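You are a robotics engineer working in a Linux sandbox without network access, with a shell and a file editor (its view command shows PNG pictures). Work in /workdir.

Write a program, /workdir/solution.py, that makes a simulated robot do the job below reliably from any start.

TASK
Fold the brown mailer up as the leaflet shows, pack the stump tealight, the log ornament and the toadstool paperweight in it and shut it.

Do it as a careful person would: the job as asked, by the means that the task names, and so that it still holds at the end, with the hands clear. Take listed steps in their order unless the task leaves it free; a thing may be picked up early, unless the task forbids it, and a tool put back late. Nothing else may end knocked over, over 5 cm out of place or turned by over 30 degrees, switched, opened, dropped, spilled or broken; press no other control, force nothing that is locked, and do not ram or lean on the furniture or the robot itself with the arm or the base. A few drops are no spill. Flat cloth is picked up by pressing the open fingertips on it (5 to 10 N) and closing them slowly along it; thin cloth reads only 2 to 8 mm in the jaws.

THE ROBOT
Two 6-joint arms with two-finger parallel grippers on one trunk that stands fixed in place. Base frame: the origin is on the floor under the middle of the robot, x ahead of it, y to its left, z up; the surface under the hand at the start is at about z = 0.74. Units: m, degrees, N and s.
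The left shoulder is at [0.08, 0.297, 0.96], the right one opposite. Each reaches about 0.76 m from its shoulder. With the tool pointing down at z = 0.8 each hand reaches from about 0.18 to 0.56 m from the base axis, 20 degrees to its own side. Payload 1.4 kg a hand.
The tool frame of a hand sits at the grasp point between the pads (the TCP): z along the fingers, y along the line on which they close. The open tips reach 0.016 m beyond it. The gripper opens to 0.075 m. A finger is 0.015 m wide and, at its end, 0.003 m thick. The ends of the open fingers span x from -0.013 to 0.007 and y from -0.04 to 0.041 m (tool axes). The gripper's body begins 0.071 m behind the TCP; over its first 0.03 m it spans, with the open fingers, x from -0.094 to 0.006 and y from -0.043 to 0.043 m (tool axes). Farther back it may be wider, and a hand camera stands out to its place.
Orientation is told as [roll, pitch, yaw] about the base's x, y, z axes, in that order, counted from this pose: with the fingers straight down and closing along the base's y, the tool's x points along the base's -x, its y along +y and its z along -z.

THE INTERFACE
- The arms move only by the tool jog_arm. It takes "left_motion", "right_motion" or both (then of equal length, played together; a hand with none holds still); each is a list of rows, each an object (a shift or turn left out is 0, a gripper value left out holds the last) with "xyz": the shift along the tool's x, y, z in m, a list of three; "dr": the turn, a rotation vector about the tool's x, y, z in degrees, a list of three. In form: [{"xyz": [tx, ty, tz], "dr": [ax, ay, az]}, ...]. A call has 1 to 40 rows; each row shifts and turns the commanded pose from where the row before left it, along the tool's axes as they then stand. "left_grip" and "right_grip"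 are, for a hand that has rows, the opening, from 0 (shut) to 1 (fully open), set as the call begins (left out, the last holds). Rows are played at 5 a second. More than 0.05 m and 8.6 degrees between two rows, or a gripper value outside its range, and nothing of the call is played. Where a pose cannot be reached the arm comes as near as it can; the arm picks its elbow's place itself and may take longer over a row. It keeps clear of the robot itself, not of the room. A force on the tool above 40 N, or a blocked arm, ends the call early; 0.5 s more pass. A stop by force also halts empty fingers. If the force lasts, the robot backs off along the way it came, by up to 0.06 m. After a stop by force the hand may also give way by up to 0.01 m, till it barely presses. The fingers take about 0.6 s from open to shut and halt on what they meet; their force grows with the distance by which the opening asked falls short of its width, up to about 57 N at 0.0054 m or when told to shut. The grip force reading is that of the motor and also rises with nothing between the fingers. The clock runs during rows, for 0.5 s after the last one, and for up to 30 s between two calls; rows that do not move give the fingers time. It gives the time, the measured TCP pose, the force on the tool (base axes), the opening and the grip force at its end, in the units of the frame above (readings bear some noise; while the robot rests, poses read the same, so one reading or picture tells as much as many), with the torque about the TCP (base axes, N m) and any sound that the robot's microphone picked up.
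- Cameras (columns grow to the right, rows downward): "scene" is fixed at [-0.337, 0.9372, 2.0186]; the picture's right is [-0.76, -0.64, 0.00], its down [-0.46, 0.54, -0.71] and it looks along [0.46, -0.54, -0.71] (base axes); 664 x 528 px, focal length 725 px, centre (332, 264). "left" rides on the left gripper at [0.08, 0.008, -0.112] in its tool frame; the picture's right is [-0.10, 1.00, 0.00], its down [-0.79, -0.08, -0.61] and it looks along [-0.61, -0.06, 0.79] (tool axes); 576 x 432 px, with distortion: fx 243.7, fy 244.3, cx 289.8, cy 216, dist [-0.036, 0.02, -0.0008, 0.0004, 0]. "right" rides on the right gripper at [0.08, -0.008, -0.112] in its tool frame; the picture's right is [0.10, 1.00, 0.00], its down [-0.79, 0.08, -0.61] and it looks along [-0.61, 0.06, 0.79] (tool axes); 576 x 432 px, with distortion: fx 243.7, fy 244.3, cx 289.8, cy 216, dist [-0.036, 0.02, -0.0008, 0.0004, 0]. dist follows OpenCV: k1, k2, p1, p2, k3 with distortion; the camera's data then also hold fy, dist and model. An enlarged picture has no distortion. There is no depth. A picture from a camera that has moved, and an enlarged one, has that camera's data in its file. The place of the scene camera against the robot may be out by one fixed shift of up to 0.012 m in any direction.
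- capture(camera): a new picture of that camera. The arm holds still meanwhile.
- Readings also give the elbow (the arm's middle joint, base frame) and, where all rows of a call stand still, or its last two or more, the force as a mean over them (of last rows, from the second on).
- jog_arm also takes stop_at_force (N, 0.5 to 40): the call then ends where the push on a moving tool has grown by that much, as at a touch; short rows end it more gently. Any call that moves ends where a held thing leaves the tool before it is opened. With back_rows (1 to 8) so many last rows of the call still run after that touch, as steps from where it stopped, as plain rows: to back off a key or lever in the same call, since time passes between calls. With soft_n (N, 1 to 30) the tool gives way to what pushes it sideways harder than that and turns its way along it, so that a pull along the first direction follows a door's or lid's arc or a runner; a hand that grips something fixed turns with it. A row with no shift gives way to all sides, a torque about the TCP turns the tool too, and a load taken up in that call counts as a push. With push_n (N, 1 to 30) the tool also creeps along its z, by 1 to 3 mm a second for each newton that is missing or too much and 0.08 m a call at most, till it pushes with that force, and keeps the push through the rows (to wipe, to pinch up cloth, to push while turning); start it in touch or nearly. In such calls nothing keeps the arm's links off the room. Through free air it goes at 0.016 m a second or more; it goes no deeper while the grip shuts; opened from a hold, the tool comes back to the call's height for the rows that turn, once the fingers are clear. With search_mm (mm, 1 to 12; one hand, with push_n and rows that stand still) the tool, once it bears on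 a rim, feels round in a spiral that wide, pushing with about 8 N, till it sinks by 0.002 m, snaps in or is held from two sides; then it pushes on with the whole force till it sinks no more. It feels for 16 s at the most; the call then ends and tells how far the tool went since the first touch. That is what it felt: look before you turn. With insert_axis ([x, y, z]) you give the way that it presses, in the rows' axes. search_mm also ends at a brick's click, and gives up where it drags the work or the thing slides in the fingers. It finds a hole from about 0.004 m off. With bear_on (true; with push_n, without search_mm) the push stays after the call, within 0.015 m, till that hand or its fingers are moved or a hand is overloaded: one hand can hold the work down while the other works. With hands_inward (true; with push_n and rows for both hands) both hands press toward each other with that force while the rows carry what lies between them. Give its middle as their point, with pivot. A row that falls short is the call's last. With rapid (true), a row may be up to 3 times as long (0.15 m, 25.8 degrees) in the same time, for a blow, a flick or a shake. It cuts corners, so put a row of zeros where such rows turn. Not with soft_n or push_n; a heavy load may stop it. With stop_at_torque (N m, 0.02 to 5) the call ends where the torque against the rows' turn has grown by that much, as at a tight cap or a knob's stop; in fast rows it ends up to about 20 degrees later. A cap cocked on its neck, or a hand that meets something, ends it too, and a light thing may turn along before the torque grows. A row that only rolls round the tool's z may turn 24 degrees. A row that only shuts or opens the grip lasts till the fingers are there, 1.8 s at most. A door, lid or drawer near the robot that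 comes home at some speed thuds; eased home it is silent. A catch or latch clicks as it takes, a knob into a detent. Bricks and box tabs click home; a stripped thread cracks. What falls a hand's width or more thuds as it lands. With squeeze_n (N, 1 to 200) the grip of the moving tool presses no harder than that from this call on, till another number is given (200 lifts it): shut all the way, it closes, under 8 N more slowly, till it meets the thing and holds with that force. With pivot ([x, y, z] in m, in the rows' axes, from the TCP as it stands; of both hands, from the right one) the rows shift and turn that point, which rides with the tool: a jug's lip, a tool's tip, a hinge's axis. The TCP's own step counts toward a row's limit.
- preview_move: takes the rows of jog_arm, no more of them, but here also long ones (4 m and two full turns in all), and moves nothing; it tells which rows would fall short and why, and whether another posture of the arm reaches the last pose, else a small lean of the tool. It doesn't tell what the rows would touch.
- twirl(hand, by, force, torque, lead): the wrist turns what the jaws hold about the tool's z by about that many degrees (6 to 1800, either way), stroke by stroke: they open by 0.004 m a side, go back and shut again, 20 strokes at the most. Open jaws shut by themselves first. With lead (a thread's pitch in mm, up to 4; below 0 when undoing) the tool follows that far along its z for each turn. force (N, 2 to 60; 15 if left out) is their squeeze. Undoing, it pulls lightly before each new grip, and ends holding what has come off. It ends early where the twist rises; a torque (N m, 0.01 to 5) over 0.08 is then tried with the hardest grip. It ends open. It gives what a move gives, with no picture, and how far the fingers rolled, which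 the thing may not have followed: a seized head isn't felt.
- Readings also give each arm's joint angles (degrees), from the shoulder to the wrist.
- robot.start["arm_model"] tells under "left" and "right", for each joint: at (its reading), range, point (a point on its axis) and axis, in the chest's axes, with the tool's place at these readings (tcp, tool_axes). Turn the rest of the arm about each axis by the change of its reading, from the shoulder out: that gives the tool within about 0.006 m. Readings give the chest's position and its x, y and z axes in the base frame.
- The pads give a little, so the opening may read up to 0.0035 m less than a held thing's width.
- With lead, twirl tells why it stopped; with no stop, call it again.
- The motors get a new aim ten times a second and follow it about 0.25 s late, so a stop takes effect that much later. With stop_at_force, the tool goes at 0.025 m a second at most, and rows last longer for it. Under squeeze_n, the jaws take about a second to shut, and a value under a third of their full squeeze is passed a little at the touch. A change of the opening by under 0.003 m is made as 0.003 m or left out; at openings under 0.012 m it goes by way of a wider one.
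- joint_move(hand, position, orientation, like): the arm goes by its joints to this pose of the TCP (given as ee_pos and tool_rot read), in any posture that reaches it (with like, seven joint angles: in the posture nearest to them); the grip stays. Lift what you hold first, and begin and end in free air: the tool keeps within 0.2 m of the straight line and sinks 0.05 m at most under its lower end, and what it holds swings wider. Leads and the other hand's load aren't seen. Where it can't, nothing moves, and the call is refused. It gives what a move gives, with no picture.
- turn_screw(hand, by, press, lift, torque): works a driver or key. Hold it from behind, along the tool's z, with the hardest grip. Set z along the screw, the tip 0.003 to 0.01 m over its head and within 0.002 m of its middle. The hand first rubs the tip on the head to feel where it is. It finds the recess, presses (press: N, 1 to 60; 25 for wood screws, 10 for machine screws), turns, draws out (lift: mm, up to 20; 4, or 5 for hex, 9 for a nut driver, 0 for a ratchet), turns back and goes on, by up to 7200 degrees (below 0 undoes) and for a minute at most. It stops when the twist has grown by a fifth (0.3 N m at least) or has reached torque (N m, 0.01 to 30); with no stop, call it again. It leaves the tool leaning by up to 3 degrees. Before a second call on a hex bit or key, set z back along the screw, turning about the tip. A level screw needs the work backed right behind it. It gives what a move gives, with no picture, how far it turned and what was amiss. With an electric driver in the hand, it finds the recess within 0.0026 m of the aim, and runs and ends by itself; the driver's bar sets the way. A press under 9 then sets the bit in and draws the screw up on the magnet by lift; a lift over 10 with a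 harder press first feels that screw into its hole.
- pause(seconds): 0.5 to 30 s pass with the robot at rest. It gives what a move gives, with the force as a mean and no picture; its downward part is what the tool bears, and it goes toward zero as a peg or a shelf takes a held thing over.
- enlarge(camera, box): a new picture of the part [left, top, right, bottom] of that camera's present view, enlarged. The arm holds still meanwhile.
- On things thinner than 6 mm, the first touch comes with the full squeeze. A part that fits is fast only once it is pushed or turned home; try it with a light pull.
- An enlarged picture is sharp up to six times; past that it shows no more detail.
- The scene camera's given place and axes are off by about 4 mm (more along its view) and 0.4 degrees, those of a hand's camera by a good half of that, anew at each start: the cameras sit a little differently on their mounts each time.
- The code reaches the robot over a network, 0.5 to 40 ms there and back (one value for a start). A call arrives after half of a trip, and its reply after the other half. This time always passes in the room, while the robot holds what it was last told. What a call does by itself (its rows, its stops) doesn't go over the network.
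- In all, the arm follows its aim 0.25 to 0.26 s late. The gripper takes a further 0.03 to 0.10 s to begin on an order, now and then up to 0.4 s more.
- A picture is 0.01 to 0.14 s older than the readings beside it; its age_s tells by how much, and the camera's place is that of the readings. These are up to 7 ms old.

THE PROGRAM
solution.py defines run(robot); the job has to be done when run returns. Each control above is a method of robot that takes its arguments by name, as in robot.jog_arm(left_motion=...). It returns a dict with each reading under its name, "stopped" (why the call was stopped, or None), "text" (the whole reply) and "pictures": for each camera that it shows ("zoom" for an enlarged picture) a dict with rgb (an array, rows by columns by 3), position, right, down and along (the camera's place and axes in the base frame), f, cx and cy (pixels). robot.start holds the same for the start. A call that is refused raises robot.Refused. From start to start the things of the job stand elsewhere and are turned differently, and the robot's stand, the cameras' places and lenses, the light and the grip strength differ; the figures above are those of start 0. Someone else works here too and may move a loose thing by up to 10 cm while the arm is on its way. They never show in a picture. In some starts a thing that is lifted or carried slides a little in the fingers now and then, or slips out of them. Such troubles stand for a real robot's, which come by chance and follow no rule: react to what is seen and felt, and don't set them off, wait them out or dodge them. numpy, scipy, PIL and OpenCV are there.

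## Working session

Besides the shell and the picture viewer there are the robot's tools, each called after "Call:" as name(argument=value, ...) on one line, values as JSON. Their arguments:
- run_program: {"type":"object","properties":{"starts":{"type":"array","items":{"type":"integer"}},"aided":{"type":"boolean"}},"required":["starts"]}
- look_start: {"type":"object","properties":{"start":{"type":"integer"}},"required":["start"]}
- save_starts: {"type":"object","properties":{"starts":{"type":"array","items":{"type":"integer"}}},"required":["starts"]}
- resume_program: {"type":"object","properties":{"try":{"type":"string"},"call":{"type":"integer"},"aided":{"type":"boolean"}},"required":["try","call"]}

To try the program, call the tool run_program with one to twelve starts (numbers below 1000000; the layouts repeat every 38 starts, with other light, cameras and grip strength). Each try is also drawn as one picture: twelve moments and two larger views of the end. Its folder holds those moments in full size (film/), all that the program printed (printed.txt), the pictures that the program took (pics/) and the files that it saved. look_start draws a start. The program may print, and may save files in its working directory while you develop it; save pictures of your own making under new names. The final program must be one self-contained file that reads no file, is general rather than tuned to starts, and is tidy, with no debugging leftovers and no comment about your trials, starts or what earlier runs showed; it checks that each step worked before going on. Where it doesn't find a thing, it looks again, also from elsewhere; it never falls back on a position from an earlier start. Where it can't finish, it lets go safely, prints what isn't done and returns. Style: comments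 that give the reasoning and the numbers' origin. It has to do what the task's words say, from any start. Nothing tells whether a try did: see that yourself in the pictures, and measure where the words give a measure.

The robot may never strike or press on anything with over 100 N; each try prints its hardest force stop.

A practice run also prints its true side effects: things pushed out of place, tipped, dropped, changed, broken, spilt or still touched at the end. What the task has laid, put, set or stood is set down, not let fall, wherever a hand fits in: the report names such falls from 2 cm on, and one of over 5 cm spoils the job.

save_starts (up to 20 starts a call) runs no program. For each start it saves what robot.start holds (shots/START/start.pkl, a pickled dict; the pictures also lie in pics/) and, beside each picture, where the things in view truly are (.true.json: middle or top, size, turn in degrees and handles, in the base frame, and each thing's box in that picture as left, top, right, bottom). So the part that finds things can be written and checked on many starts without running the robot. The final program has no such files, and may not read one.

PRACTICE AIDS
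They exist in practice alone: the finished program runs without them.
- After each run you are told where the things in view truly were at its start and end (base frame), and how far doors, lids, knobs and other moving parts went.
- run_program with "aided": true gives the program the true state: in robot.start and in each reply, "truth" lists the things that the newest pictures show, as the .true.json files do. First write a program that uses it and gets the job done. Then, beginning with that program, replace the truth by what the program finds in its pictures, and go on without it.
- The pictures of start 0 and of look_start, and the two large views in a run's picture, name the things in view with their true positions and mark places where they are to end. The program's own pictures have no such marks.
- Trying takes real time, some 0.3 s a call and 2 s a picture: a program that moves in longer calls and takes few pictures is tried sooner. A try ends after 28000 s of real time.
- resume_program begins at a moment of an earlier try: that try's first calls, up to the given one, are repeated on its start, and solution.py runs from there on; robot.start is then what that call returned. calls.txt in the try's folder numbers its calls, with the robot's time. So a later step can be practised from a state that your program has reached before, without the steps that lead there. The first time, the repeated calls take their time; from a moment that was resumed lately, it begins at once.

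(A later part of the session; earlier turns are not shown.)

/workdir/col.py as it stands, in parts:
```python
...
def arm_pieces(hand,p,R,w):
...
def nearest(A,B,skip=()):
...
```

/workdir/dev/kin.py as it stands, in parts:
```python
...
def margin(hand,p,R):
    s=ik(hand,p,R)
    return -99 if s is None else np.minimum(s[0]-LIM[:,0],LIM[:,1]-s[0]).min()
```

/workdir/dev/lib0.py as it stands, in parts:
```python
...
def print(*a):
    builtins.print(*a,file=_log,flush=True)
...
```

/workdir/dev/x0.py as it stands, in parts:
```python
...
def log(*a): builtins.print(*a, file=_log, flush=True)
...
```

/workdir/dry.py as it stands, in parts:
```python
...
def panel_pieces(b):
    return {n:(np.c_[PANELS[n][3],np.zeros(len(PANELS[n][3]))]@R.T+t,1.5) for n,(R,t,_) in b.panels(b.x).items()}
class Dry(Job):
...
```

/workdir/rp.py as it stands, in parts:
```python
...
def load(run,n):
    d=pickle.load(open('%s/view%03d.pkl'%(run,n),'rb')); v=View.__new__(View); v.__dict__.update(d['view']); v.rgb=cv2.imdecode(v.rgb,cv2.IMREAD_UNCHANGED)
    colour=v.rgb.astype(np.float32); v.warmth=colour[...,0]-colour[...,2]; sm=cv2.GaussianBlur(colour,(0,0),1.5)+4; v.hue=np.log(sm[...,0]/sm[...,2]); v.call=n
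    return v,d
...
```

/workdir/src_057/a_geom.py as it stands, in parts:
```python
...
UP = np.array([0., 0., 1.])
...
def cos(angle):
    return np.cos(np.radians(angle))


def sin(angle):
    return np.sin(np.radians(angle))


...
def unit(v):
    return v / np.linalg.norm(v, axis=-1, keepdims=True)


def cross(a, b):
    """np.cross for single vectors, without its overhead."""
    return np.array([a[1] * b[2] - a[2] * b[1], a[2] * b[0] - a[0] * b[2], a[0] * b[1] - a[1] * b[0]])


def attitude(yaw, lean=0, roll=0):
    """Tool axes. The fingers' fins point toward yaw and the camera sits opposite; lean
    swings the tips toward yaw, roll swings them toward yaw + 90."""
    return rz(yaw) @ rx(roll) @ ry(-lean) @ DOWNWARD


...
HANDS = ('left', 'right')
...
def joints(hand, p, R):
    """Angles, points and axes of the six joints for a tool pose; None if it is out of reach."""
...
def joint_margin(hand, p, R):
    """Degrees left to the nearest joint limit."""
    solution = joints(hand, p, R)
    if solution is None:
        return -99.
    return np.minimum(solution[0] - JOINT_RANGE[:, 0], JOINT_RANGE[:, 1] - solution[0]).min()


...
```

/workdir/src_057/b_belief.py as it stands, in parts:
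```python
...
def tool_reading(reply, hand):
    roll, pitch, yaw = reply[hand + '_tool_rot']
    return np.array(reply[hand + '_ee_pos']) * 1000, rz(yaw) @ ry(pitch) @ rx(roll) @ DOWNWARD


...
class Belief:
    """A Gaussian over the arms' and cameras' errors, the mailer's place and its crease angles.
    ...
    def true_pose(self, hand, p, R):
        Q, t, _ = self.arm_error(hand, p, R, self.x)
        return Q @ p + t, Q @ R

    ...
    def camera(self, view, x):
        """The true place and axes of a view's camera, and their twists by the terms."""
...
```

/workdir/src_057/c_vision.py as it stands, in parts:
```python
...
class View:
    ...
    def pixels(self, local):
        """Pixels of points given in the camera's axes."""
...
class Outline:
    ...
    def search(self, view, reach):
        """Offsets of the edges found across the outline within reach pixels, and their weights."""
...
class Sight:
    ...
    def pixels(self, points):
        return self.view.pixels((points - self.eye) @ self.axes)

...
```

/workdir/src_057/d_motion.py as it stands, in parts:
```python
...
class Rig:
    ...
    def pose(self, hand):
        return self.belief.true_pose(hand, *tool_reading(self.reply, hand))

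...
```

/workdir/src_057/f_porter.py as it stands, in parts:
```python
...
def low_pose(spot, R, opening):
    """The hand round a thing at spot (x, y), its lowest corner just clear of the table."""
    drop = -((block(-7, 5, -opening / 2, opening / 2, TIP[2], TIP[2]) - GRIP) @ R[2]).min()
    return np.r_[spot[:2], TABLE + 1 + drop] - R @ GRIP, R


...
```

```bash
cd /workdir
for s in 22 26 5 3 8; do echo "=== $s"; grep -v '^  [0-9]' runs/057_start$s/log.txt | grep -v '^SEE' | awk '/^TRY/{printf "%s/%s ", $2"_"$4,$(NF-1); next} /^MARK/{printf "[%s %s] ",$2,$4; next} /heard: click, click$/{printf "CC "; next} /^CAL|^PLAN/{next} {print "\n" $0}' | cut -c1-260; echo; done
```

```text
=== 22
[set_up 0s] 
PARK log ornament (455,279,69)

PARK stump tealight (334,226,0)
[walls 116s] start_front/0 fold_back/0 fold_front/0 [all_ears 232s] fold_ears/0 fold_ears/0 [outer_walls 304s] fold_outer/0 fold_outer/0 [inner_walls 371s] roll_inner/0 CC roll_inner/0 CC [contents 473s] 
PACK log ornament (423,340,69)

PACK stump tealight (524,315,0)

!! #330 jog_arm 1 the left forearm leant on something, up to 6 N

!! #331 jog_arm 1 the left forearm leant on something, up to 6 N

!! #332 jog_arm 2 the left forearm leant on something, up to 8 N

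!! #333 jog_arm 1 the left forearm leant on something, up to 7 N

!! #334 jog_arm 1 the left forearm leant on something, up to 7 N

!! #335 jog_arm 2 the left forearm leant on something, up to 8 N

PACK toadstool paperweight (612,-297,0)

!! #354 jog_arm 1 the right forearm leant on something, up to 4 N

!! #355 jog_arm 1 the right forearm leant on something, up to 5 N

!! #356 jog_arm 2 the right forearm leant on something, up to 7 N

!! #357 jog_arm 1 the right forearm leant on something, up to 6 N

!! #358 jog_arm 1 the right forearm leant on something, up to 6 N

!! #359 jog_arm 2 the right forearm leant on something, up to 9 N

!! #360 jog_arm 3 the right forearm leant on something, up to 6 N
[wings 560s] fold_wings/0 fold_wings/1 fold_wings/0 [lid 672s] shut_lid/0 
DONE 489 739s F:89 B:91 lid:91 tuck:88 fe+:90 be+:90 w+:95 o+:90 t+:80 i+:99 fe-:90 be-:90 w-:94 o-:90 t-:86 i-:93

=== 26
[set_up 0s] 
PARK toadstool paperweight (456,-203,0)
[walls 88s] start_front/0 fold_back/0 fold_front/0 [all_ears 201s] fold_ears/0 fold_ears/0 [outer_walls 272s] fold_outer/0 fold_outer/0 [inner_walls 338s] roll_inner/0 CC roll_inner/0 CC [contents 439s] 
PACK log ornament (332,335,91)

PACK stump tealight (340,508,0)

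!! #312 jog_arm 1 the left forearm leant on something, up to 6 N

!! #313 jog_arm 1 the left forearm leant on something, up to 6 N

!! #314 jog_arm 2 the left forearm leant on something, up to 8 N

!! #315 jog_arm 1 the left forearm leant on something, up to 8 N

!! #316 jog_arm 1 the left forearm leant on something, up to 8 N

!! #317 jog_arm 2 the left forearm leant on something, up to 9 N

!! #318 jog_arm 3 the left forearm leant on something, up to 9 N

!! #319 jog_arm 5 the left forearm leant on something, up to 6 N

PACK toadstool paperweight (460,-360,0)

!! #335 jog_arm 4 the right forearm leant on something, up to 4 N

!! #336 jog_arm 1 the right forearm leant on something, up to 5 N

!! #337 jog_arm 1 the right forearm leant on something, up to 6 N

!! #338 jog_arm 2 the right forearm leant on something, up to 8 N

!! #339 jog_arm 1 the right forearm leant on something, up to 7 N

!! #340 jog_arm 1 the right forearm leant on something, up to 7 N

!! #341 jog_arm 2 the right forearm leant on something, up to 10 N

!! #342 jog_arm 3 the right forearm leant on something, up to 6 N
[wings 526s] fold_wings/0 fold_wings/0 [lid 597s] shut_lid/0 shut_lid/1 
   MARGIN pinned left 0 ['(-76,-65,168,49,38,-118)']

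!! #448 jog_arm 15 left hand out of reach, approached as far as the arm can: row 6 (row 6: the arm would meet the robot's body; short by 0.012 m and 5.0 degrees)

!! WITHDRAW ['__enter__:141', 'pinned:1750', 'move:2046', 'move:844']
shut_lid/2 
!! #462 jog_arm 15 left hand out of reach, approached as far as the arm can: row 6 (row 6: the arm would meet the robot's body; short by 0.01 m and 4.0 degrees)

!! WITHDRAW ['__enter__:141', 'pinned:1750', 'move:2046', 'move:844']

!! #466 jog_arm 2 left hand out of reach, approached as far as the arm can: row 1 (row 1: the arm would meet the robot's body; short by 0.005 m and 0.0 degrees)
shut_lid/3 
   MARGIN pinned left 0 ['(-76,-65,168,49,38,-118)']

!! #477 jog_arm 15 left hand out of reach, approached as far as the arm can: row 6 (row 6: the arm would meet the robot's body; short by 0.01 m and 4.0 degrees)

!! WITHDRAW ['__enter__:141', 'pinned:1750', 'move:2046', 'move:844']

!! #481 jog_arm 2 left hand out of reach, approached as far as the arm can: row 2 (row 2: the arm would meet the robot's body; short by 0.014 m and 0.0 degrees)

!! WITHDRAW ['run:2086', 'lid:1981', 'achieve:2075', 'achieve:1857']

FAILED shut the lid

=== 5
[set_up 0s] 
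PARK toadstool paperweight (418,-338,0)

PARK stump tealight (395,275,0)

PARK log ornament (634,194,32)

!! WITHDRAW ['park:2077', 'park:1273', 'take:1234', 'pinch:896']

!! SEARCH log ornament

PARK log ornament (610,136,34)
[walls 158s] start_front/0 fold_back/0 fold_front/0 [all_ears 271s] fold_ears/0 fold_ears/0 [outer_walls 341s] fold_outer/0 fold_outer/0 [inner_walls 406s] roll_inner/0 CC roll_inner/0 CC [contents 504s] 
PACK log ornament (541,303,32)

PACK stump tealight (399,361,0)

!! #376 jog_arm 1 the left forearm leant on something, up to 4 N

!! #377 jog_arm 1 the left forearm leant on something, up to 5 N

!! #378 jog_arm 2 the left forearm leant on something, up to 7 N

!! #379 jog_arm 1 the left forearm leant on something, up to 6 N

!! #380 jog_arm 1 the left forearm leant on something, up to 7 N

!! #381 jog_arm 2 the left forearm leant on something, up to 9 N

PACK toadstool paperweight (397,-377,0)

!! #400 jog_arm 1 the right forearm leant on something, up to 4 N

!! #401 jog_arm 1 the right forearm leant on something, up to 5 N

!! #402 jog_arm 2 the right forearm leant on something, up to 6 N

!! #403 jog_arm 1 the right forearm leant on something, up to 6 N

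!! #404 jog_arm 1 the right forearm leant on something, up to 6 N

!! #405 jog_arm 2 the right forearm leant on something, up to 7 N
[wings 584s] fold_wings/0 fold_wings/1 fold_wings/0 [lid 688s] shut_lid/0 
   MARGIN shift_box right -99 [None]

!! #539 jog_arm 40 right hand out of reach, approached as far as the arm can: row 12 (row 12: joint 6 at its end (1 is at the shoulder); short by 0.013 m and 6.0 degrees)

!! WITHDRAW ['bring:1916', 'shift_box:1441', 'move:2046', 'move:844']

   MARGIN withdraw right -7 ['(87,-23,121,68,-40,125)']

!! #543 jog_arm 3 right hand out of reach, approached as far as the arm can: row 1 (row 1: joint 6 at its end (1 is at the shoulder); short by 0.006 m and 0.0 degrees)

   MARGIN shift_box right -99 [None]

!! #555 jog_arm 40 right hand out of reach, approached as far as the arm can: row 19 (row 19: joint 4 at its end (1 is at the shoulder); short by 0.019 m and 7.0 degrees)

!! WITHDRAW ['bring:1916', 'shift_box:1441', 'move:2046', 'move:844']

   MARGIN withdraw right -2 ['(66,45,43,90,-33,109)']

!! #559 jog_arm 1 right hand out of reach, approached as far as the arm can: row 1 (row 1: joint 4 at its end (1 is at the shoulder); short by 0.008 m and 0.0 degrees)

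   MARGIN stand_by right -99 [None]

!! #566 jog_arm 24 right hand out of reach, approached as far as the arm can: row 1 (row 1: joint 4 at its end (1 is at the shoulder); short by 0.02 m and 7.0 degrees)

   MARGIN shift_box right -99 [None]

!! #573 jog_arm 37 right hand out of reach, approached as far as the arm can: row 5 (row 5: joint 6 at its end (1 is at the shoulder); short by 0.013 m and 1.0 degrees)

!! WITHDRAW ['bring:1916', 'shift_box:1441', 'move:2046', 'move:844']

   MARGIN withdraw right -3 ['(79,-11,111,67,-37,121)']

!! #577 jog_arm 2 right hand out of reach, approached as far as the arm can: row 1 (row 1: joint 6 at its end (1 is at the shoulder); short by 0.008 m and 0.0 degrees)

   MARGIN shift_box right -99 [None]

!! #589 jog_arm 40 right hand out of reach, approached as far as the arm can: row 11 (row 11: joint 6 at its end (1 is at the shoulder); short by 0.008 m and 4.0 degrees)

!! WITHDRAW ['bring:1916', 'shift_box:1441', 'move:2046', 'move:844']

   MARGIN withdraw right -7 ['(87,-25,122,68,-40,125)']

!! #593 jog_arm 3 right hand out of reach, approached as far as the arm can: row 1 (row 1: joint 6 at its end (1 is at the shoulder); short by 0.005 m and 0.0 degrees)

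   MARGIN shift_box right -99 [None]

!! #605 jog_arm 40 right hand out of reach, approached as far as the arm can: row 11 (row 11: joint 6 at its end (1 is at the shoulder); short by 0.008 m and 4.0 degrees)

!! WITHDRAW ['bring:1916', 'shift_box:1441', 'move:2046', 'move:844']

   MARGIN withdraw right -7 ['(86,-25,121,69,-40,125)']

!! #609 jog_arm 3 right hand out of reach, approached as far as the arm can: row 1 (row 1: joint 6 at its end (1 is at the shoulder); short by 0.008 m and 0.0 degrees)

   MARGIN shift_box right -99 [None]

!! #621 jog_arm 40 right hand out of reach, approached as far as the arm can: row 19 (row 19: joint 4 at its end (1 is at the shoulder); short by 0.014 m and 5.0 degrees)

!! WITHDRAW ['bring:1916', 'shift_box:1441', 'move:2046', 'move:844']

   MARGIN withdraw right -1 ['(65,45,44,89,-32,107)']

!! #625 jog_arm 1 right hand out of reach, approached as far as the arm can: row 1 (row 1: joint 4 at its end (1 is at the shoulder); short by 0.007 m and 0.0 degrees)

   MARGIN stand_by right -99 [None]

!! #632 jog_arm 24 right hand out of reach, approached as far as the arm can: row 1 (row 1: joint 4 at its end (1 is at the shoulder); short by 0.018 m and 6.0 degrees)

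   MARGIN shift_box right -60 ['(39,46,82,66,-1,178)']

!! #646 jog_arm 40 right hand out of reach, approached as far as the arm can: row 20 (row 20: joint 6 at its end (1 is at the shoulder); short by 0.002 m and 3.0 degrees)

!! WITHDRAW ['bring:1916', 'shift_box:1444', 'move:2046', 'move:844']

!! WITHDRAW ['lid:1981', 'achieve:2075', 'achieve:1849', 'bring:1923']

FAILED move the mailer to where both arms reach it

=== 3
[set_up 0s] 
PARK stump tealight (267,57,0)

!! #50 jog_arm 11 stopped in row 4 (left hand): the held thing left the tool; the commanded pose is now the measured one

!! WITHDRAW ['park:2077', 'park:1279', 'move:2046', 'move:844']

!! SEARCH stump tealight

PARK stump tealight (292,98,0)
[walls 115s] start_front/0 
!! WITHDRAW ['achieve:1851', 'act:2074', 'start_walls:1491']
start_front/1 fold_back/0 fold_front/0 [all_ears 254s] fold_ears/0 fold_ears/0 [outer_walls 324s] fold_outer/0 fold_outer/0 [inner_walls 389s] roll_inner/0 CC roll_inner/0 
!! #323 jog_arm 4 stopped in row 1 (left hand): the force on the tool passed its limit at 40 N (the readings are from after the stop); the commanded pose is now the measured one

!! WITHDRAW ['lock_side:1716', 'press_side:1700', 'move:2046', 'move:844']
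roll_inner/1 CC [contents 528s] 
PARK log ornament (310,325,38)

PACK log ornament (320,320,67)

!! #380 jog_arm 10 stopped in row 8 (left hand): the held thing left the tool; the commanded pose is now the measured one

!! WITHDRAW ['pack:2078', 'pack:1294', 'move:2046', 'move:844']

!! SEARCH log ornament

PARK log ornament (390,244,54)

PACK log ornament (320,320,81)

PACK stump tealight (421,343,0)

!! #450 jog_arm 1 the left forearm leant on something, up to 6 N

!! #451 jog_arm 1 the left forearm leant on something, up to 6 N

!! #452 jog_arm 2 the left forearm leant on something, up to 8 N

!! #453 jog_arm 1 the left forearm leant on something, up to 9 N

!! #454 jog_arm 1 the left forearm leant on something, up to 9 N

!! #455 jog_arm 2 the left forearm leant on something, up to 9 N

!! #456 jog_arm 3 the left forearm leant on something, up to 9 N

PACK toadstool paperweight (332,-462,0)

!! #474 jog_arm 1 the right forearm leant on something, up to 4 N

!! #475 jog_arm 1 the right forearm leant on something, up to 5 N

!! #476 jog_arm 2 the right forearm leant on something, up to 7 N

!! #477 jog_arm 1 the right forearm leant on something, up to 7 N

!! #478 jog_arm 1 the right forearm leant on something, up to 7 N

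!! #479 jog_arm 2 the right forearm leant on something, up to 8 N

!! #480 jog_arm 3 the right forearm leant on something, up to 5 N
[wings 687s] fold_wings/0 fold_wings/0 
   MARGIN wing left -9 ['(1,81,18,97,-67,107)']
[lid 760s] shut_lid/0 shut_lid/1 
DONE 608 870s F:90 B:91 lid:83 tuck:96 fe+:90 be+:90 w+:95 o+:90 t+:81 i+:98 fe-:90 be-:90 w-:95 o-:90 t-:95 i-:85

=== 8
[set_up 0s] 
PARK toadstool paperweight (341,-296,0)

!! #64 jog_arm 21 stopped in row 13 (right hand): the force on the tool passed its limit at 40 N (the readings are from after the stop); the commanded pose is now the measured one

!! WITHDRAW ['bring:1914', 'slide_blank:1423', 'move:2046', 'move:844']

!! #82 jog_arm 11 stopped in row 10 (right hand): the force on the tool passed its limit at 40 N (the readings are from after the stop); the commanded pose is now the measured one

!! WITHDRAW ['bring:1914', 'slide_blank:1423', 'move:2046', 'move:844']
[walls 124s] start_front/0 
!! WITHDRAW ['achieve:1851', 'act:2074', 'start_walls:1491']
start_front/1 fold_back/0 fold_front/0 [all_ears 262s] fold_ears/0 fold_ears/0 [outer_walls 332s] fold_outer/0 fold_outer/0 [inner_walls 397s] roll_inner/0 CC 
!! #311 jog_arm 2 right hand out of reach, approached as far as the arm can: row 1 (row 1: the arm can't take that pose from this posture; short by 0.0 m and 6.0 degrees)

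!! WITHDRAW ['lock_side:1716', 'press_side:1702', 'move:2046', 'move:844']
roll_inner/0 CC [contents 498s] 
PARK log ornament (246,290,57)

PACK log ornament (280,280,88)

PACK stump tealight (317,386,0)

!! #403 jog_arm 1 the left forearm leant on something, up to 5 N

!! #404 jog_arm 1 the left forearm leant on something, up to 5 N

!! #405 jog_arm 2 the left forearm leant on something, up to 7 N

!! #406 jog_arm 1 the left forearm leant on something, up to 6 N

!! #407 jog_arm 1 the left forearm leant on something, up to 6 N

!! #408 jog_arm 2 the left forearm leant on something, up to 9 N

PACK toadstool paperweight (380,-360,0)

!! #427 jog_arm 1 the right forearm leant on something, up to 4 N

!! #428 jog_arm 2 the right forearm leant on something, up to 6 N

!! #429 jog_arm 1 the right forearm leant on something, up to 6 N

!! #430 jog_arm 1 the right forearm leant on something, up to 6 N

!! #431 jog_arm 2 the right forearm leant on something, up to 10 N

!! #432 jog_arm 3 the right forearm leant on something, up to 7 N
[wings 606s] fold_wings/0 fold_wings/0 [lid 677s] shut_lid/0 
DONE 530 742s F:89 B:91 lid:91 tuck:88 fe+:90 be+:90 w+:95 o+:90 t+:82 i+:97 fe-:90 be-:90 w-:94 o-:90 t-:84 i-:96
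```

```bash
cd /workdir && cat > S <<'EOF'
#!/usr/bin/env python3
# usage: S RUN [starts] - compact summary of the logs
import sys,re,glob
run=sys.argv[1]
for d in ([ 'runs/%s_start%s'%(run,s) for s in sys.argv[2:]] or sorted(glob.glob('runs/%s_start*'%run))):
    out=[]; last=None; n=0
    for l in open(d+'/log.txt'):
        l=l.rstrip()
        if re.match(r'  \d|CAL|PLAN',l): continue
        if l.startswith('SEE'):
            m=re.search(r'card(\d+).*moved \((-?\d+),(-?\d+),(-?\d+)\)',l)
            if int(m[1])>=93 and abs(int(m[2]))+abs(int(m[3]))<25 and abs(int(m[4]))<10: continue
            t='see#%s:c%s(%s,%s,%s)'%(l.split()[1],*m.groups())
        elif l.startswith('TRY'):
            w=l.split()
            if w[-2]=='0': continue
            t='RETRY(%s %s#%s)'%(w[3],w[-2],w[-1])
        elif l.startswith('MARK'): t='['+l.split()[1]+'#'+l.split()[2]+']'
        elif l.endswith('heard: click, click'): t='CC'
        elif l.startswith(('PARK','PACK')): t=l.split()[0].lower()+':'+l.split()[1][:3]
        elif 'MARGIN' in l: t='margin(%s)'%' '.join(l.split()[1:4])
        elif 'WITHDRAW' in l: t='WD(%s)'%','.join(x for x in re.findall(r"'(\w+):",l) if x not in('move','achieve','act','run'))
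        elif 'leant' in l: t='leant#'+l.split()[1][1:]; 
        elif l.startswith('!! #'):
            t=l.split()[1]+':'+re.sub(r'; the commanded pose.*|\(the readings.*|, approached as far as the arm can| \(1 is at the shoulder\)|the ','',' '.join(l.split()[4:]))[:95]
        else: t=l[:200]
        k=re.sub(r'#\d+','',t)
        if k==last: n+=1; continue
        if n: out.append('x%d'%(n+1))
        n=0; last=k; out.append(t)
    s=' '.join(out)
    print(d[5:],s if len(s)<1100 else s[:850]+' ... '+s[-200:])
EOF
chmod +x S; ./S 057 15 29 7 10 20; grep -A22 'PACK stump' runs/057_start22/log.txt | cut -c1-210 | sed 's/|.*(\([0-9-]*,[0-9-]*,[0-9-]*,[0-9-]*\)) /| \1 /'
```

```text
057_start15 [set_up#0] park:toa see#70:c97(23,22,20) [walls#94] [all_ears#161] [outer_walls#193] [inner_walls#229] #252:stopped in row 1 (right hand): force on tool passed its limit at 40 N  WD(lock_side,press_side) RETRY(inner 1#265) RETRY(inner 2#289) CC #333:stopped in row 1 (left hand): force on tool passed its limit at 40 N  WD(lock_side,press_side) RETRY(inner 1#346) RETRY(inner 2#370) #383:heard: click, click | stopped in row 1 (left hand): force on tool passed its limit at 40 N  WD(lock_side,press_side) [contents#396] pack:log pack:stu leant#428 x7 WD(pack,set_down) !! SEARCH stump tealight WD(contents,put_in,handle) FAILED find the stump tealight
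057_start29 [set_up#0] park:stu see#72:c99(-25,5,-12) [walls#83] [all_ears#149] [outer_walls#181] [inner_walls#217] CC x2 [contents#276] pack:log pack:stu leant#309 x8 pack:toa leant#334 x8 [wings#347] [lid#398] see#441:c99(-123,42,-41) RETRY(lid 1#447) #470:right hand out of reach: row 12 (row 12: arm would meet robot's body; short by 0.006 m and 1.0  WD(shut,tuck_in) see#481:c99(40,-47,23) RETRY(lid 2#487) WD(shut,crease_tuck,pinch) #497:right hand out of reach: row 3 (row 3: arm would meet robot's body; short by 0.007 m and 0.0 de RETRY(lid 3#507) margin(crease_tuck right -24) #512:right hand out of reach: row 19 (row 19: joint 4 at its end; short by 0.004 m and 2.0 degrees) WD(shut,crease_tuck) margin(withdraw right -1) #516:right hand out of reach: row 2 (row 2: arm would meet robot's body; short by 0.015 m and 0.0 de margin(withdraw right -2) margin(stand_by right -2) WD(lid) FAILED shut the lid
057_start7 [set_up#0] park:toa #63:stopped in row 24 (left hand): force on tool passed its limit at 40 N  WD(bring,slide_blank) see#75:c96(62,-105,-47) [walls#90] WD(start_walls) RETRY(front 1#113) [all_ears#180] [outer_walls#212] [inner_walls#248] CC x2 [contents#309] pack:log pack:stu WD(pack,pack,take,pinch) !! SEARCH stump tealight pack:stu leant#364 x7 pack:toa leant#387 x9 [wings#401] [lid#451] see#490:c53(-50,206,73) see#494:c60(-37,23,-13) see#498:c66(-11,-7,4) WD(lid,survey) FAILED make out how the mailer lies
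057_start10 [set_up#0] park:toa see#68:c99(-22,7,11) [walls#79] [all_ears#147] [outer_walls#179] [inner_walls#215] CC x2 [contents#274] park:log pack:log pack:stu leant#326 x7 pack:toa leant#350 x7 [wings#363] #405:stopped in row 1 (left hand): held thing left tool WD(wing) [lid#418] DONE 459 671s F:89 B:91 lid:91 tuck:88 fe+:90 be+:90 w+:95 o+:90 t+:83 i+:96 fe-:90 be-:90 w-:93 o-:90 t-:88 i-:91
057_start20 [set_up#0] park:log park:toa #87:stopped in row 12 (right hand): force on tool passed its limit at 40 N  WD(bring,slide_blank) see#99:c99(-60,-18,27) #109:stopped in row 8 (right hand): force on tool passed its limit at 40 N  WD(bring,slide_blank) see#121:c99(-9,-33,19) see#134:c99(-68,25,-20) see#147:c99(-51,11,-14) see#160:c99(-33,6,-10) see#173:c99(-22,4,-6) WD(set_up,bring) FAILED move the mailer to where both arms reach it
PACK stump tealight (524,315,0)
  504s travel:318 L (90,315,68)>(90,314,70) F(-1,0,0) w74.9 | fe+:90 be+:90 o+:90 t+:80 i+:99 be-:90 o-:90 t-:81 (419,0,-91,0)
  506s take:320 L (88,320,27)>(90,316,29) F(0,0,0) w74.9 | 419,0,-91,0 s(509,317,750,47,0) l(421,-2,753,179,0) t(598,-297,750,-25,0)
  506s take:321 L (88,320,27)>(87,320,25) F(2,0,0) w74.9 | 419,0,-91,0 s(509,317,750,47,0) l(421,-2,753,179,0) t(598,-297,750,-25,0)
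  507s take:322 L (88,320,27)>(88,320,26) F(1,0,0) w74.9 | 419,0,-91,0 s(509,317,750,47,0) l(421,-2,753,179,0) t(598,-297,750,-25,0)
  508s take:323 L (88,320,3)>(88,321,5) F(1,1,-2) w74.9 | 419,0,-91,0 s(509,317,750,47,0) l(421,-2,753,179,0) t(598,-297,750,-25,0)
  509s take:324 L (88,320,3)>(88,319,2) F(3,-1,-2) w74.9 | 419,0,-91,0 s(509,317,750,47,0) l(421,-2,753,179,0) t(598,-297,750,-25,0)
  513s take:325 L (88,320,3)>(87,319,2) F(0,0,-2) w49.0 | 419,0,-91,0 s(509,316,750,47,0) l(421,-2,753,179,0) t(598,-297,750,-25,0)
  514s pack:326 L (88,320,33)>(83,319,23) F(0,1,1) w49.0 | 419,0,-91,0 s(505,316,770,47,1) l(421,-2,753,179,0) t(598,-297,750,-25,0)
  516s pack:327 L (-12,186,82)>(-12,186,79) F(-1,1,2) w49.0 | 419,0,-91,0 s(409,185,826,2,1) l(421,-2,753,179,0) t(598,-297,750,-25,0)
  517s pack:328 L (-8,45,80)>(-9,45,79) F(0,0,1) w49.0 | 419,0,-91,0 s(410,46,826,2,1) l(421,-2,753,179,0) t(598,-297,750,-25,0)
  519s pack:329 L (1,45,32)>(11,39,44) F(1,0,-2) w49.0 | 419,0,-91,1 s(429,37,791,2,2) l(421,-2,753,179,1) t(598,-297,750,-25,0)
!! #330 jog_arm 1 the left forearm leant on something, up to 6 N
  519s pack:330 L (1,45,32)>(14,37,42) F(-3,1,0) w49.0 | 419,0,-91,0 s(431,35,788,2,5) l(421,-2,753,179,0) t(598,-297,750,-25,0)
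!! #331 jog_arm 1 the left forearm leant on something, up to 6 N
  520s pack:331 L (1,45,32)>(14,37,41) F(-1,2,0) w49.0 | 419,0,-91,0 s(432,34,788,2,5) l(421,-2,753,179,0) t(598,-297,750,-25,0)
!! #332 jog_arm 2 the left forearm leant on something, up to 8 N
  521s set_down:332 L (1,45,11)>(22,32,37) F(1,1,-4) w49.0 | 420,0,-91,6 s(440,30,785,2,8) l(423,-2,758,179,6) t(598,-297,750,-25,0)
!! #333 jog_arm 1 the left forearm leant on something, up to 7 N
  522s set_down:333 L (1,45,11)>(22,33,38) F(1,0,-3) w49.0 | 420,0,-91,6 s(440,30,785,2,8) l(423,-2,758,179,6) t(598,-297,750,-25,0)
!! #334 jog_arm 1 the left forearm leant on something, up to 7 N
  523s set_down:334 L (1,45,11)>(22,32,38) F(2,0,-3) w49.0 | 420,0,-91,6 s(440,30,785,2,8) l(423,-2,758,179,6) t(598,-297,750,-25,0)
!! #335 jog_arm 2 the left forearm leant on something, up to 8 N
```

```bash
cd /workdir && ls runs/057_start22/pics | tail -50 | tr '\n' ' '; ls runs/057_start22/film; cat mont.py; cat col.py | head -70
```

```text
356_left.json 356_left.png 357_right.json 357_right.png 359_left.json 359_left.png 379_left.json 379_left.png 382_zoom.json 382_zoom.png 383_left.json 383_left.png 384_right.json 384_right.png 386_right.json 386_right.png 404_right.json 404_right.png 407_zoom.json 407_zoom.png 408_left.json 408_left.png 409_right.json 409_right.png 437_zoom.json 437_zoom.png 438_left.json 438_left.png 439_right.json 439_right.png 463_zoom.json 463_zoom.png 464_left.json 464_left.png 465_right.json 465_right.png 492_zoom.json 492_zoom.png 493_left.json 493_left.png 494_right.json 494_right.png 533_zoom.json 533_zoom.png 534_left.json 534_left.png 535_right.json 535_right.png 536_zoom.json 536_zoom.png 00_0s.png
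01_25s.png
02_49s.png
03_84s.png
04_127s.png
05_165s.png
06_236s.png
07_297s.png
08_413s.png
09_571s.png
10_636s.png
11_740s.png
import sys,cv2,numpy as np,glob
# usage: mont.py run cols gain scale pics...
def mont(files,cols,gain=1,scale=1,out='v/a.png'):
    t=[]
    for f in files:
        im=cv2.imread(f); im=(255*np.clip(im/255.*gain,0,1)**0.8).astype(np.uint8)
        im=cv2.resize(im,(int(664*scale),int(528*scale)),interpolation=cv2.INTER_AREA)
        cv2.putText(im,f.split('/')[-1][:-4],(4,16),0,.5,(0,255,255),1); t.append(im)
    while len(t)%cols: t.append(t[0]*0)
    cv2.imwrite(out,np.vstack([np.hstack(t[k:k+cols]) for k in range(0,len(t),cols)]))
if __name__=='__main__':
    run=sorted(glob.glob('runs/*'))[-1] if sys.argv[1]=='last' else glob.glob('runs/'+sys.argv[1]+'*')[0]
    fs=[]
    for p in sys.argv[5:]: fs+=sorted(f for f in glob.glob(run+'/'+(p if '/' in p else 'pics/'+p)+'*.png') if '/000_' not in f or p.startswith('000'))
    mont(fs,int(sys.argv[2]),float(sys.argv[3]),float(sys.argv[4]))
import pickle,re,itertools
for f in('a_geom',): exec(open(f'/workdir/src/{f}.py').read())
np.set_printoptions(precision=1,suppress=True,linewidth=200)
from scipy.optimize import nnls
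def cdist(A,B):
    "distance between convex hulls (0 if they meet), Gilbert/Wolfe with nnls"
    v=A.mean(0)-B.mean(0); S=[]
    for _ in range(25):
        w=A[np.argmin(A@v)]-B[np.argmax(B@v)]
        if S and v@v-v@w<1e-3*np.linalg.norm(v)+1e-6: break
        S.append(w); M=np.array(S); l=nnls(np.r_[M.T,np.full((1,len(S)),1e4)],np.r_[0,0,0,1e4])[0]; v=l@M/l.sum(); S=[s for s,k in zip(S,l) if k>0]
        if v@v<1e-4: return 0.
    return np.linalg.norm(v)
def cyl(cx,cy,r,z0,z1): return np.array([[cx+r*np.cos(a),cy+r*np.sin(a),z] for a in np.arange(12)*np.pi/6 for z in(z0,z1)])
def hand_pieces(hand,w):
    F=fingers(w); y=8*SIDE[hand]
    c=np.array([80,y,-112.]); al=np.array([-.61,-.06*y/8,.79]); r=np.array([-.1*y/8,1,0]); d=np.cross(al,r)
    return {'plate':(F[0],0),'tip+':(F[1],0),'root+':(F[2],0),'tip-':(F[3],0),'root-':(F[4],0),'motor':(cyl(-44,0,30,-135,-90),0),'nub':(block(-96,-73,-15,15,-115,-90),0),
      'cam':(np.array([c+al*a+r*b+d*e for a in(0,-24) for b in(-12,12) for e in(-12,12)]),0),'stick':(np.array([c-al*12,[-15,0,-135.]]),5)}
def arm_pieces(hand,p,R,w):
    P={k:(v@R.T+p,r) for k,(v,r) in hand_pieces(hand,w).items()}
    q,pt,ax=joints(hand,p,R)
    P['j6']=(np.array([p+R@[-44,0,-140],p+R@[-44,0,-170]]),30)
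    P['j5']=(np.array([pt[4]-ax[4]*5,pt[4]-ax[4]*45]),30)
    P['j4']=(np.array([pt[3]-ax[3]*10,pt[3]+ax[3]*10]),30)
    P['l4']=(np.array([pt[3],pt[4]-ax[4]*40]),28)
    P['fore']=(np.array([pt[3],pt[2]+60*np.cross(unit(pt[3]-pt[2]),ax[2])]),25)
    P['upper']=(pt[1:3],32)
    return P
def nearest(A,B,skip=()):
    best=(1e9,None,None); L=[]
    for a,(pa,ra) in A.items():
        ca=pa.mean(0); sa=np.linalg.norm(pa-ca,axis=1).max()+ra
        for b,(pb,rb) in B.items():
            if a in skip or b in skip or (a,b) in skip: continue
            cb=pb.mean(0); L.append((np.linalg.norm(ca-cb)-sa-np.linalg.norm(pb-cb,axis=1).max()-rb,a,b))
    for lo,a,b in sorted(L):
        if lo>best[0]: break
        d=cdist(A[a][0],B[b][0])-A[a][1]-B[b][1]
        if d<best[0]: best=(d,a,b)
    return best
if __name__=='__main__':
    D=pickle.load(open('runs/013_start25/probe.pkl','rb')); G={}; free=[]
    for d in D:
        m=re.search(r'row (\d+): ([^;)]*)',d['text']); 
        def at(k): return nearest(*[arm_pieces(h,d['p'][h]-d['d']*SIDE[h]*3.6*k,d['R'][h],d['w']) for h in HANDS])
        if not m: free.append(round(at(39)[0])); continue
        k=int(m[1])
        if k==1 or 'other arm' not in m[2]: G.setdefault(m[2]+str(k==1),[]).append(round(at(0)[0])); continue
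        x,a,b=at(k-1.5); G.setdefault('/'.join(sorted([a.strip('+-'),b.strip('+-')]))+(' open' if d['w']>9 else ''),[]).append(round(x))
    for k,v in sorted(G.items()): print(k,sorted(v))
    print('free',sorted(free))
```

```bash
cd /workdir && python3 - <<'EOF'
exec(open('col.py').read().split("if __name__")[0])
exec(open('rp.py').read())
ims=[]
for run,n in (('runs/057_start22',None),('runs/057_start8',None)):
    fs=sorted(glob.glob(run+'/view*.pkl'))
    for f in fs[::-1]:
        v,d=load(run,int(f[-7:-4]))
        if v.name=='scene' and int(f[-7:-4])<480: break
    st=pickle.loads(d['state']); b=Belief(); b.__dict__.update(st['belief'])
    im=np.clip(v.rgb.astype(np.float32)*(230/np.percentile(v.rgb,97)),0,255).astype(np.uint8)[...,::-1].copy()
    c,R,_=b.camera(v,b.x)
    for h in HANDS:
        p,Q=b.true_pose(h,*tool_reading(d['reply'],h)); J=joints(h,p,Q)
        for k in (3,4):
            uv=v.pixels((J[1][k]-c)@R); cv2.circle(im,tuple(uv.astype(int)),3,(0,0,255),-1)
        a=v.pixels((J[1][4]-c)@R); e=v.pixels((J[1][4]+60*J[2][4]-c)@R); cv2.line(im,tuple(a.astype(int)),tuple(e.astype(int)),(0,255,0),1)
    ims.append(im)
cv2.imwrite('v/a.png',np.hstack(ims))
EOF
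```

```text
Traceback (most recent call last):
  File "<stdin>", line 13, in <module>
  File "<string>", line 6, in tool_reading
KeyError: 'left_tool_rot'
```

View /workdir/v/a.png

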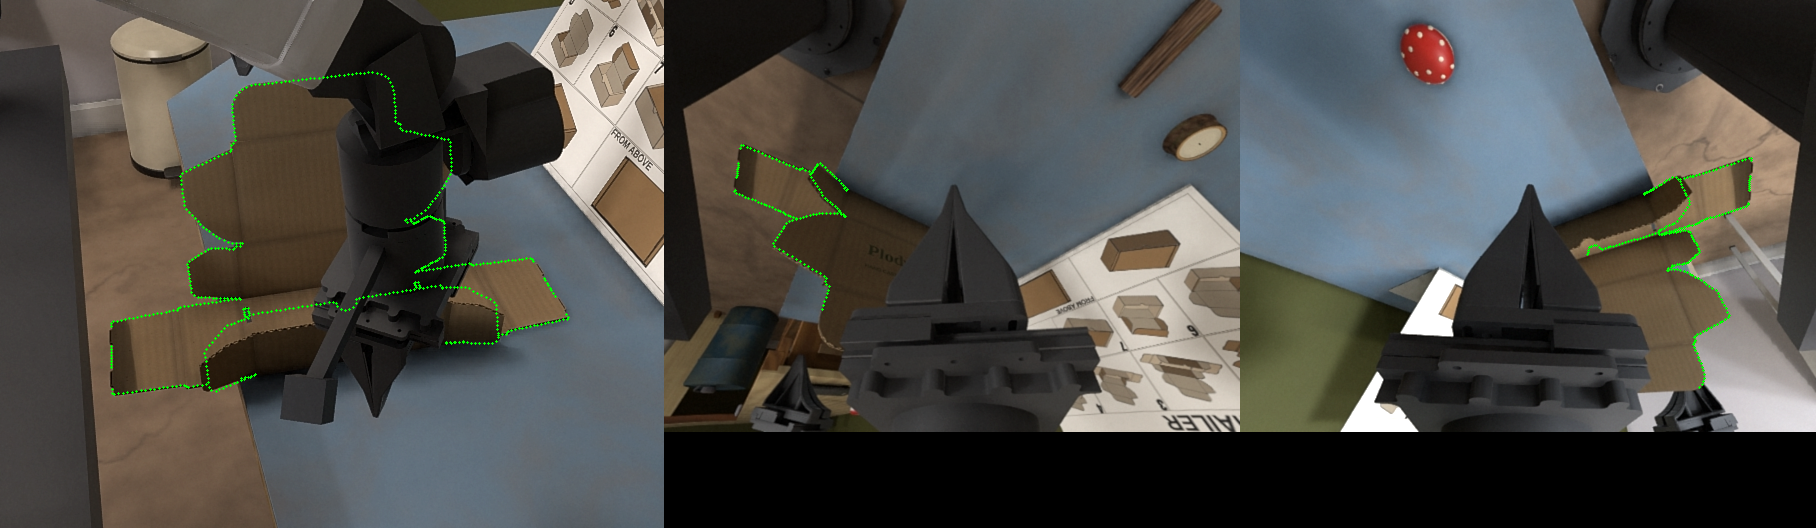

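```bash
cd /workdir && cat > t8.py <<'EOF'
exec(open('col.py').read().split("if __name__")[0])
exec(open('rp.py').read())
ims=[]
for run in sys.argv[1:]:
    run='runs/'+run
    k=int(run.split('start')[1]); S=pickle.load(open('shots/%d/start.pkl'%k,'rb'))
    fs=sorted(glob.glob(run+'/view*.pkl'))
    for f in fs[20:]:
        v,d=load(run,int(f[-7:-4]))
        if v.name=='scene' and v.focal[0]>800: break
    st=pickle.loads(d['state']); b=Belief(); b.__dict__.update(st['belief'])
    im=(255*np.clip(v.rgb.astype(np.float32)/np.percentile(v.rgb,97),0,1)**.6).astype(np.uint8)[...,::-1].copy()
    c,R,_=b.camera(v,b.x)
    for h in HANDS:
        p,Q=st['goal'][h]; J=joints(h,p,Q)
        for k in (3,4):
            uv=v.pixels((J[1][k]-c)@R); cv2.circle(im,tuple(uv.astype(int)),3,(0,0,255),-1)
        for t in range(20,121,20):
            e=v.pixels((J[1][4]+t*J[2][4]-c)@R); cv2.circle(im,tuple(e.astype(int)),2,(0,255,0),-1)
    ims.append(im)
cv2.imwrite('v/a.png',np.hstack(ims))
EOF
python3 t8.py 057_start22 057_start8 057_start7
```

```text
(no output)
```

View /workdir/v/a.png

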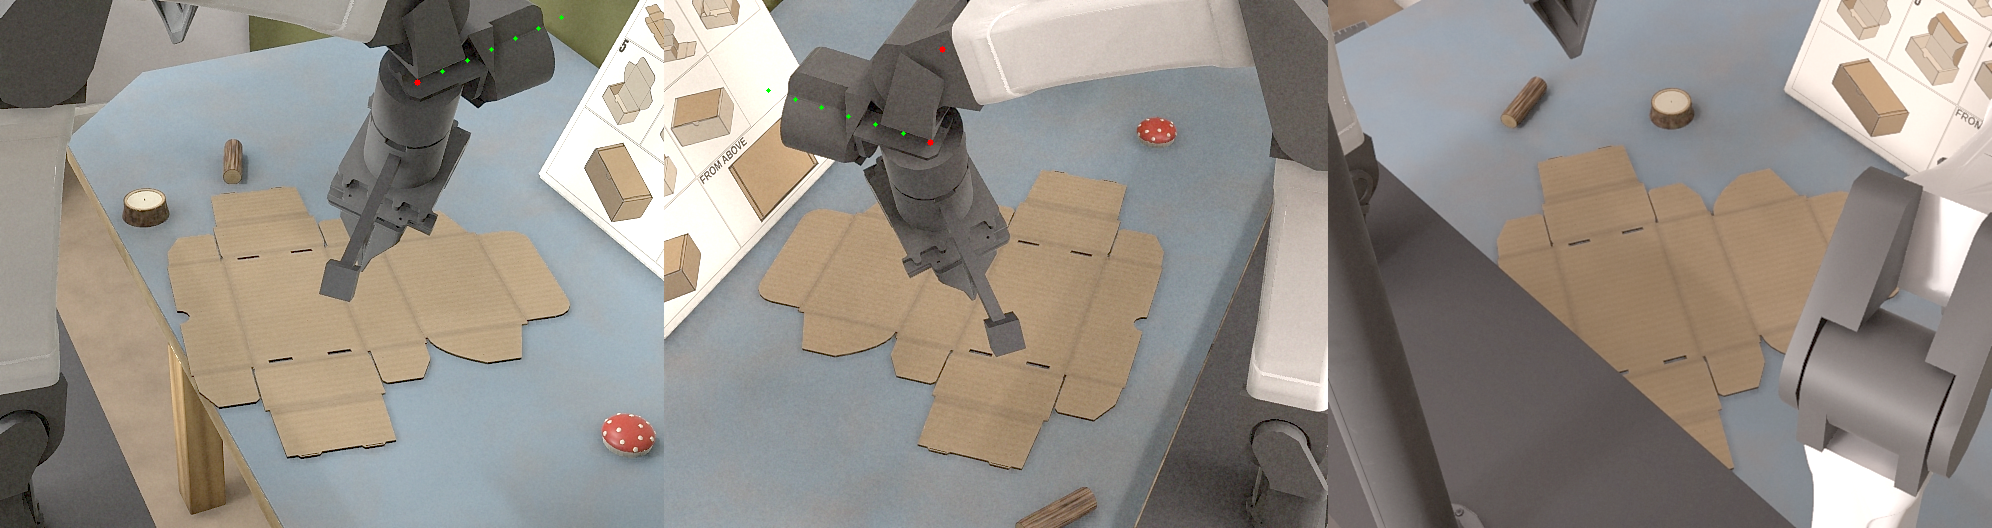

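```bash
cd /workdir && python3 - <<'EOF'
s=open('col.py').read()
s=s.replace("""    P['j5']=(np.array([pt[4]-ax[4]*5,pt[4]-ax[4]*45]),30)""","""    e1=ax[3]; e2=np.cross(ax[4],e1)
    P['j5']=(np.array([pt[4]+ax[4]*t+31*(e1*np.cos(a)+e2*np.sin(a)) for t in(38,100) for a in np.arange(10)*np.pi/5]),0)""")
s=s.replace("P['l4']=(np.array([pt[3],pt[4]-ax[4]*40]),28)","P['l4']=(np.array([pt[3],pt[4]+ax[4]*35+unit(pt[3]-pt[4])*25]),22)")
open('col.py','w').write(s)
EOF
cat > t9.py <<'EOF'
exec(open('dry.py').read())
from multiprocessing import Pool
s=Dry(420,0,-90,{'back':91,'front':90,'lid':-1.5,**{k+e:90 for e in '+-' for k in('back ear','front ear','outer','top','inner')}})
P=panel_pieces(s.belief); P={k:v for k,v in P.items() if k in('front','back','lid','tuck','wing+','wing-','inner+','inner-','top+','top-')}
def clear(a,out,yaw,lean,roll,w,hand='left'):
    R=attitude(-yaw,lean,-roll); p,R=low_pose((420+a,out),R,w); p=p+3*UP
    if joint_margin(hand,p,R)<5: return -9,'j',''
    A=arm_pieces(hand,p,R,w); A={k:A[k] for k in('plate','tip+','root+','tip-','root-','j5','nub','motor','cam')}
    return nearest(A,P)
def best(c):
    a,out=c; L=[]
    for yaw in range(-45,121,15):
        for lean in (10,18,25,32,40):
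            for roll in (-14,-7,0,7,14):
                d=clear(a,out,yaw,lean,roll,54)
                if d[0]>1: L.append((round(d[0],1),yaw,lean,roll,d[1]+'/'+d[2]))
    return c,sorted(L)[::-1][:4]
if __name__=='__main__':
    print(clear(2,0,0,30,0,30),clear(1,44,90,18,0,56))
    with Pool(8) as p:
        for c,L in p.map(best,[(a,o) for o in(-44,-30,0,30,44,52) for a in(-15,0,12,22)]): print(c,L)
EOF
nproc; time python3 t9.py
```

```text
2
(np.float64(3.4518585016067656), 'root+', 'lid') (-1.5, 'j5', 'tuck')
(-15, -44) [(np.float64(2.7), 0, 25, 14, 'root+/front'), (np.float64(1.8), 0, 25, 7, 'tip-/top+')]
(0, -44) [(np.float64(6.8), 0, 32, 14, 'tip-/inner+'), (np.float64(6.1), 15, 40, 14, 'tip-/front')]
(12, -44) [(np.float64(5.3), 0, 40, 14, 'tip-/inner+'), (np.float64(3.7), 90, 18, -14, 'j5/tuck')]
(22, -44) [(np.float64(2.4), 0, 40, 14, 'root+/lid')]
(-15, -30) [(np.float64(5.5), 0, 25, 0, 'root+/front'), (np.float64(4.3), 0, 25, 7, 'root+/front'), (np.float64(3.5), 0, 25, -7, 'tip-/inner+'), (np.float64(2.7), 0, 25, 14, 'root+/front')]
(0, -30) [(np.float64(9.1), 0, 32, 7, 'root+/lid'), (np.float64(9.1), 0, 32, 0, 'tip-/inner+'), (np.float64(7.7), 0, 32, 14, 'root+/front'), (np.float64(6.1), 15, 40, 14, 'tip-/front')]
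(12, -30) [(np.float64(9.3), 0, 40, 7, 'root+/front'), (np.float64(9.1), 0, 40, 0, 'root-/inner+'), (np.float64(7.2), 0, 40, 14, 'plate/front'), (np.float64(6.6), 90, 10, -14, 'root-/front')]
(22, -30) [(np.float64(2.5), 0, 40, 7, 'root+/lid'), (np.float64(2.5), 0, 40, 0, 'root+/lid'), (np.float64(2.5), 0, 40, -7, 'root-/wing+'), (np.float64(2.4), 0, 40, 14, 'root+/lid')]
(-15, 0) [(np.float64(5.5), 0, 25, 0, 'root+/front'), (np.float64(4.3), 0, 25, 7, 'root+/front'), (np.float64(4.3), 0, 25, -7, 'root-/front'), (np.float64(2.7), 0, 25, 14, 'root+/front')]
(0, 0) [(np.float64(9.2), 0, 32, 0, 'root-/lid'), (np.float64(9.1), 0, 32, 7, 'root+/lid'), (np.float64(9.1), 0, 32, -7, 'root-/lid'), (np.float64(7.7), 0, 32, 14, 'root+/front')]
(12, 0) [(np.float64(11.0), 0, 40, 0, 'root-/front'), (np.float64(9.3), 0, 40, 7, 'root+/front'), (np.float64(9.3), 0, 40, -7, 'root-/front'), (np.float64(7.2), 0, 40, 14, 'plate/front')]
(22, 0) [(np.float64(2.5), 0, 40, 7, 'root+/lid'), (np.float64(2.5), 0, 40, 0, 'root+/lid'), (np.float64(2.5), 0, 40, -7, 'root-/lid'), (np.float64(2.4), 0, 40, 14, 'root+/lid')]
(-15, 30) [(np.float64(5.5), 0, 25, 0, 'root-/front'), (np.float64(4.3), 0, 25, -7, 'root-/front'), (np.float64(3.5), 0, 25, 7, 'tip+/inner-'), (np.float64(2.7), 0, 25, -14, 'root-/front')]
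(0, 30) [(np.float64(9.1), 0, 32, 0, 'tip+/inner-'), (np.float64(9.1), 0, 32, -7, 'root-/lid'), (np.float64(7.7), 0, 32, -14, 'root-/front'), (np.float64(6.1), -15, 40, -14, 'tip+/front')]
(12, 30) [(np.float64(9.3), 0, 40, -7, 'root-/front'), (np.float64(9.1), 0, 40, 0, 'tip+/inner-'), (np.float64(7.2), 0, 40, -14, 'plate/front'), (np.float64(3.6), 0, 40, 7, 'root+/inner-')]
(22, 30) [(np.float64(2.5), 0, 40, 7, 'root+/wing-'), (np.float64(2.5), 0, 40, 0, 'root-/lid'), (np.float64(2.5), 0, 40, -7, 'root-/lid'), (np.float64(2.4), 0, 40, -14, 'root-/lid')]
(-15, 44) [(np.float64(2.7), 0, 25, -14, 'root-/front'), (np.float64(1.8), 0, 25, -7, 'tip+/top-')]
(0, 44) [(np.float64(6.8), 0, 32, -14, 'tip+/inner-'), (np.float64(6.1), -15, 40, -14, 'tip+/front')]
(12, 44) [(np.float64(5.3), 0, 40, -14, 'tip+/inner-')]
(22, 44) [(np.float64(2.4), 0, 40, -14, 'root-/lid')]
(-15, 52) []
(0, 52) [(np.float64(3.2), -15, 40, -14, 'tip+/inner-')]
(12, 52) []
(22, 52) []
real	0m33.945s
user	1m6.125s
sys	0m0.361s
```

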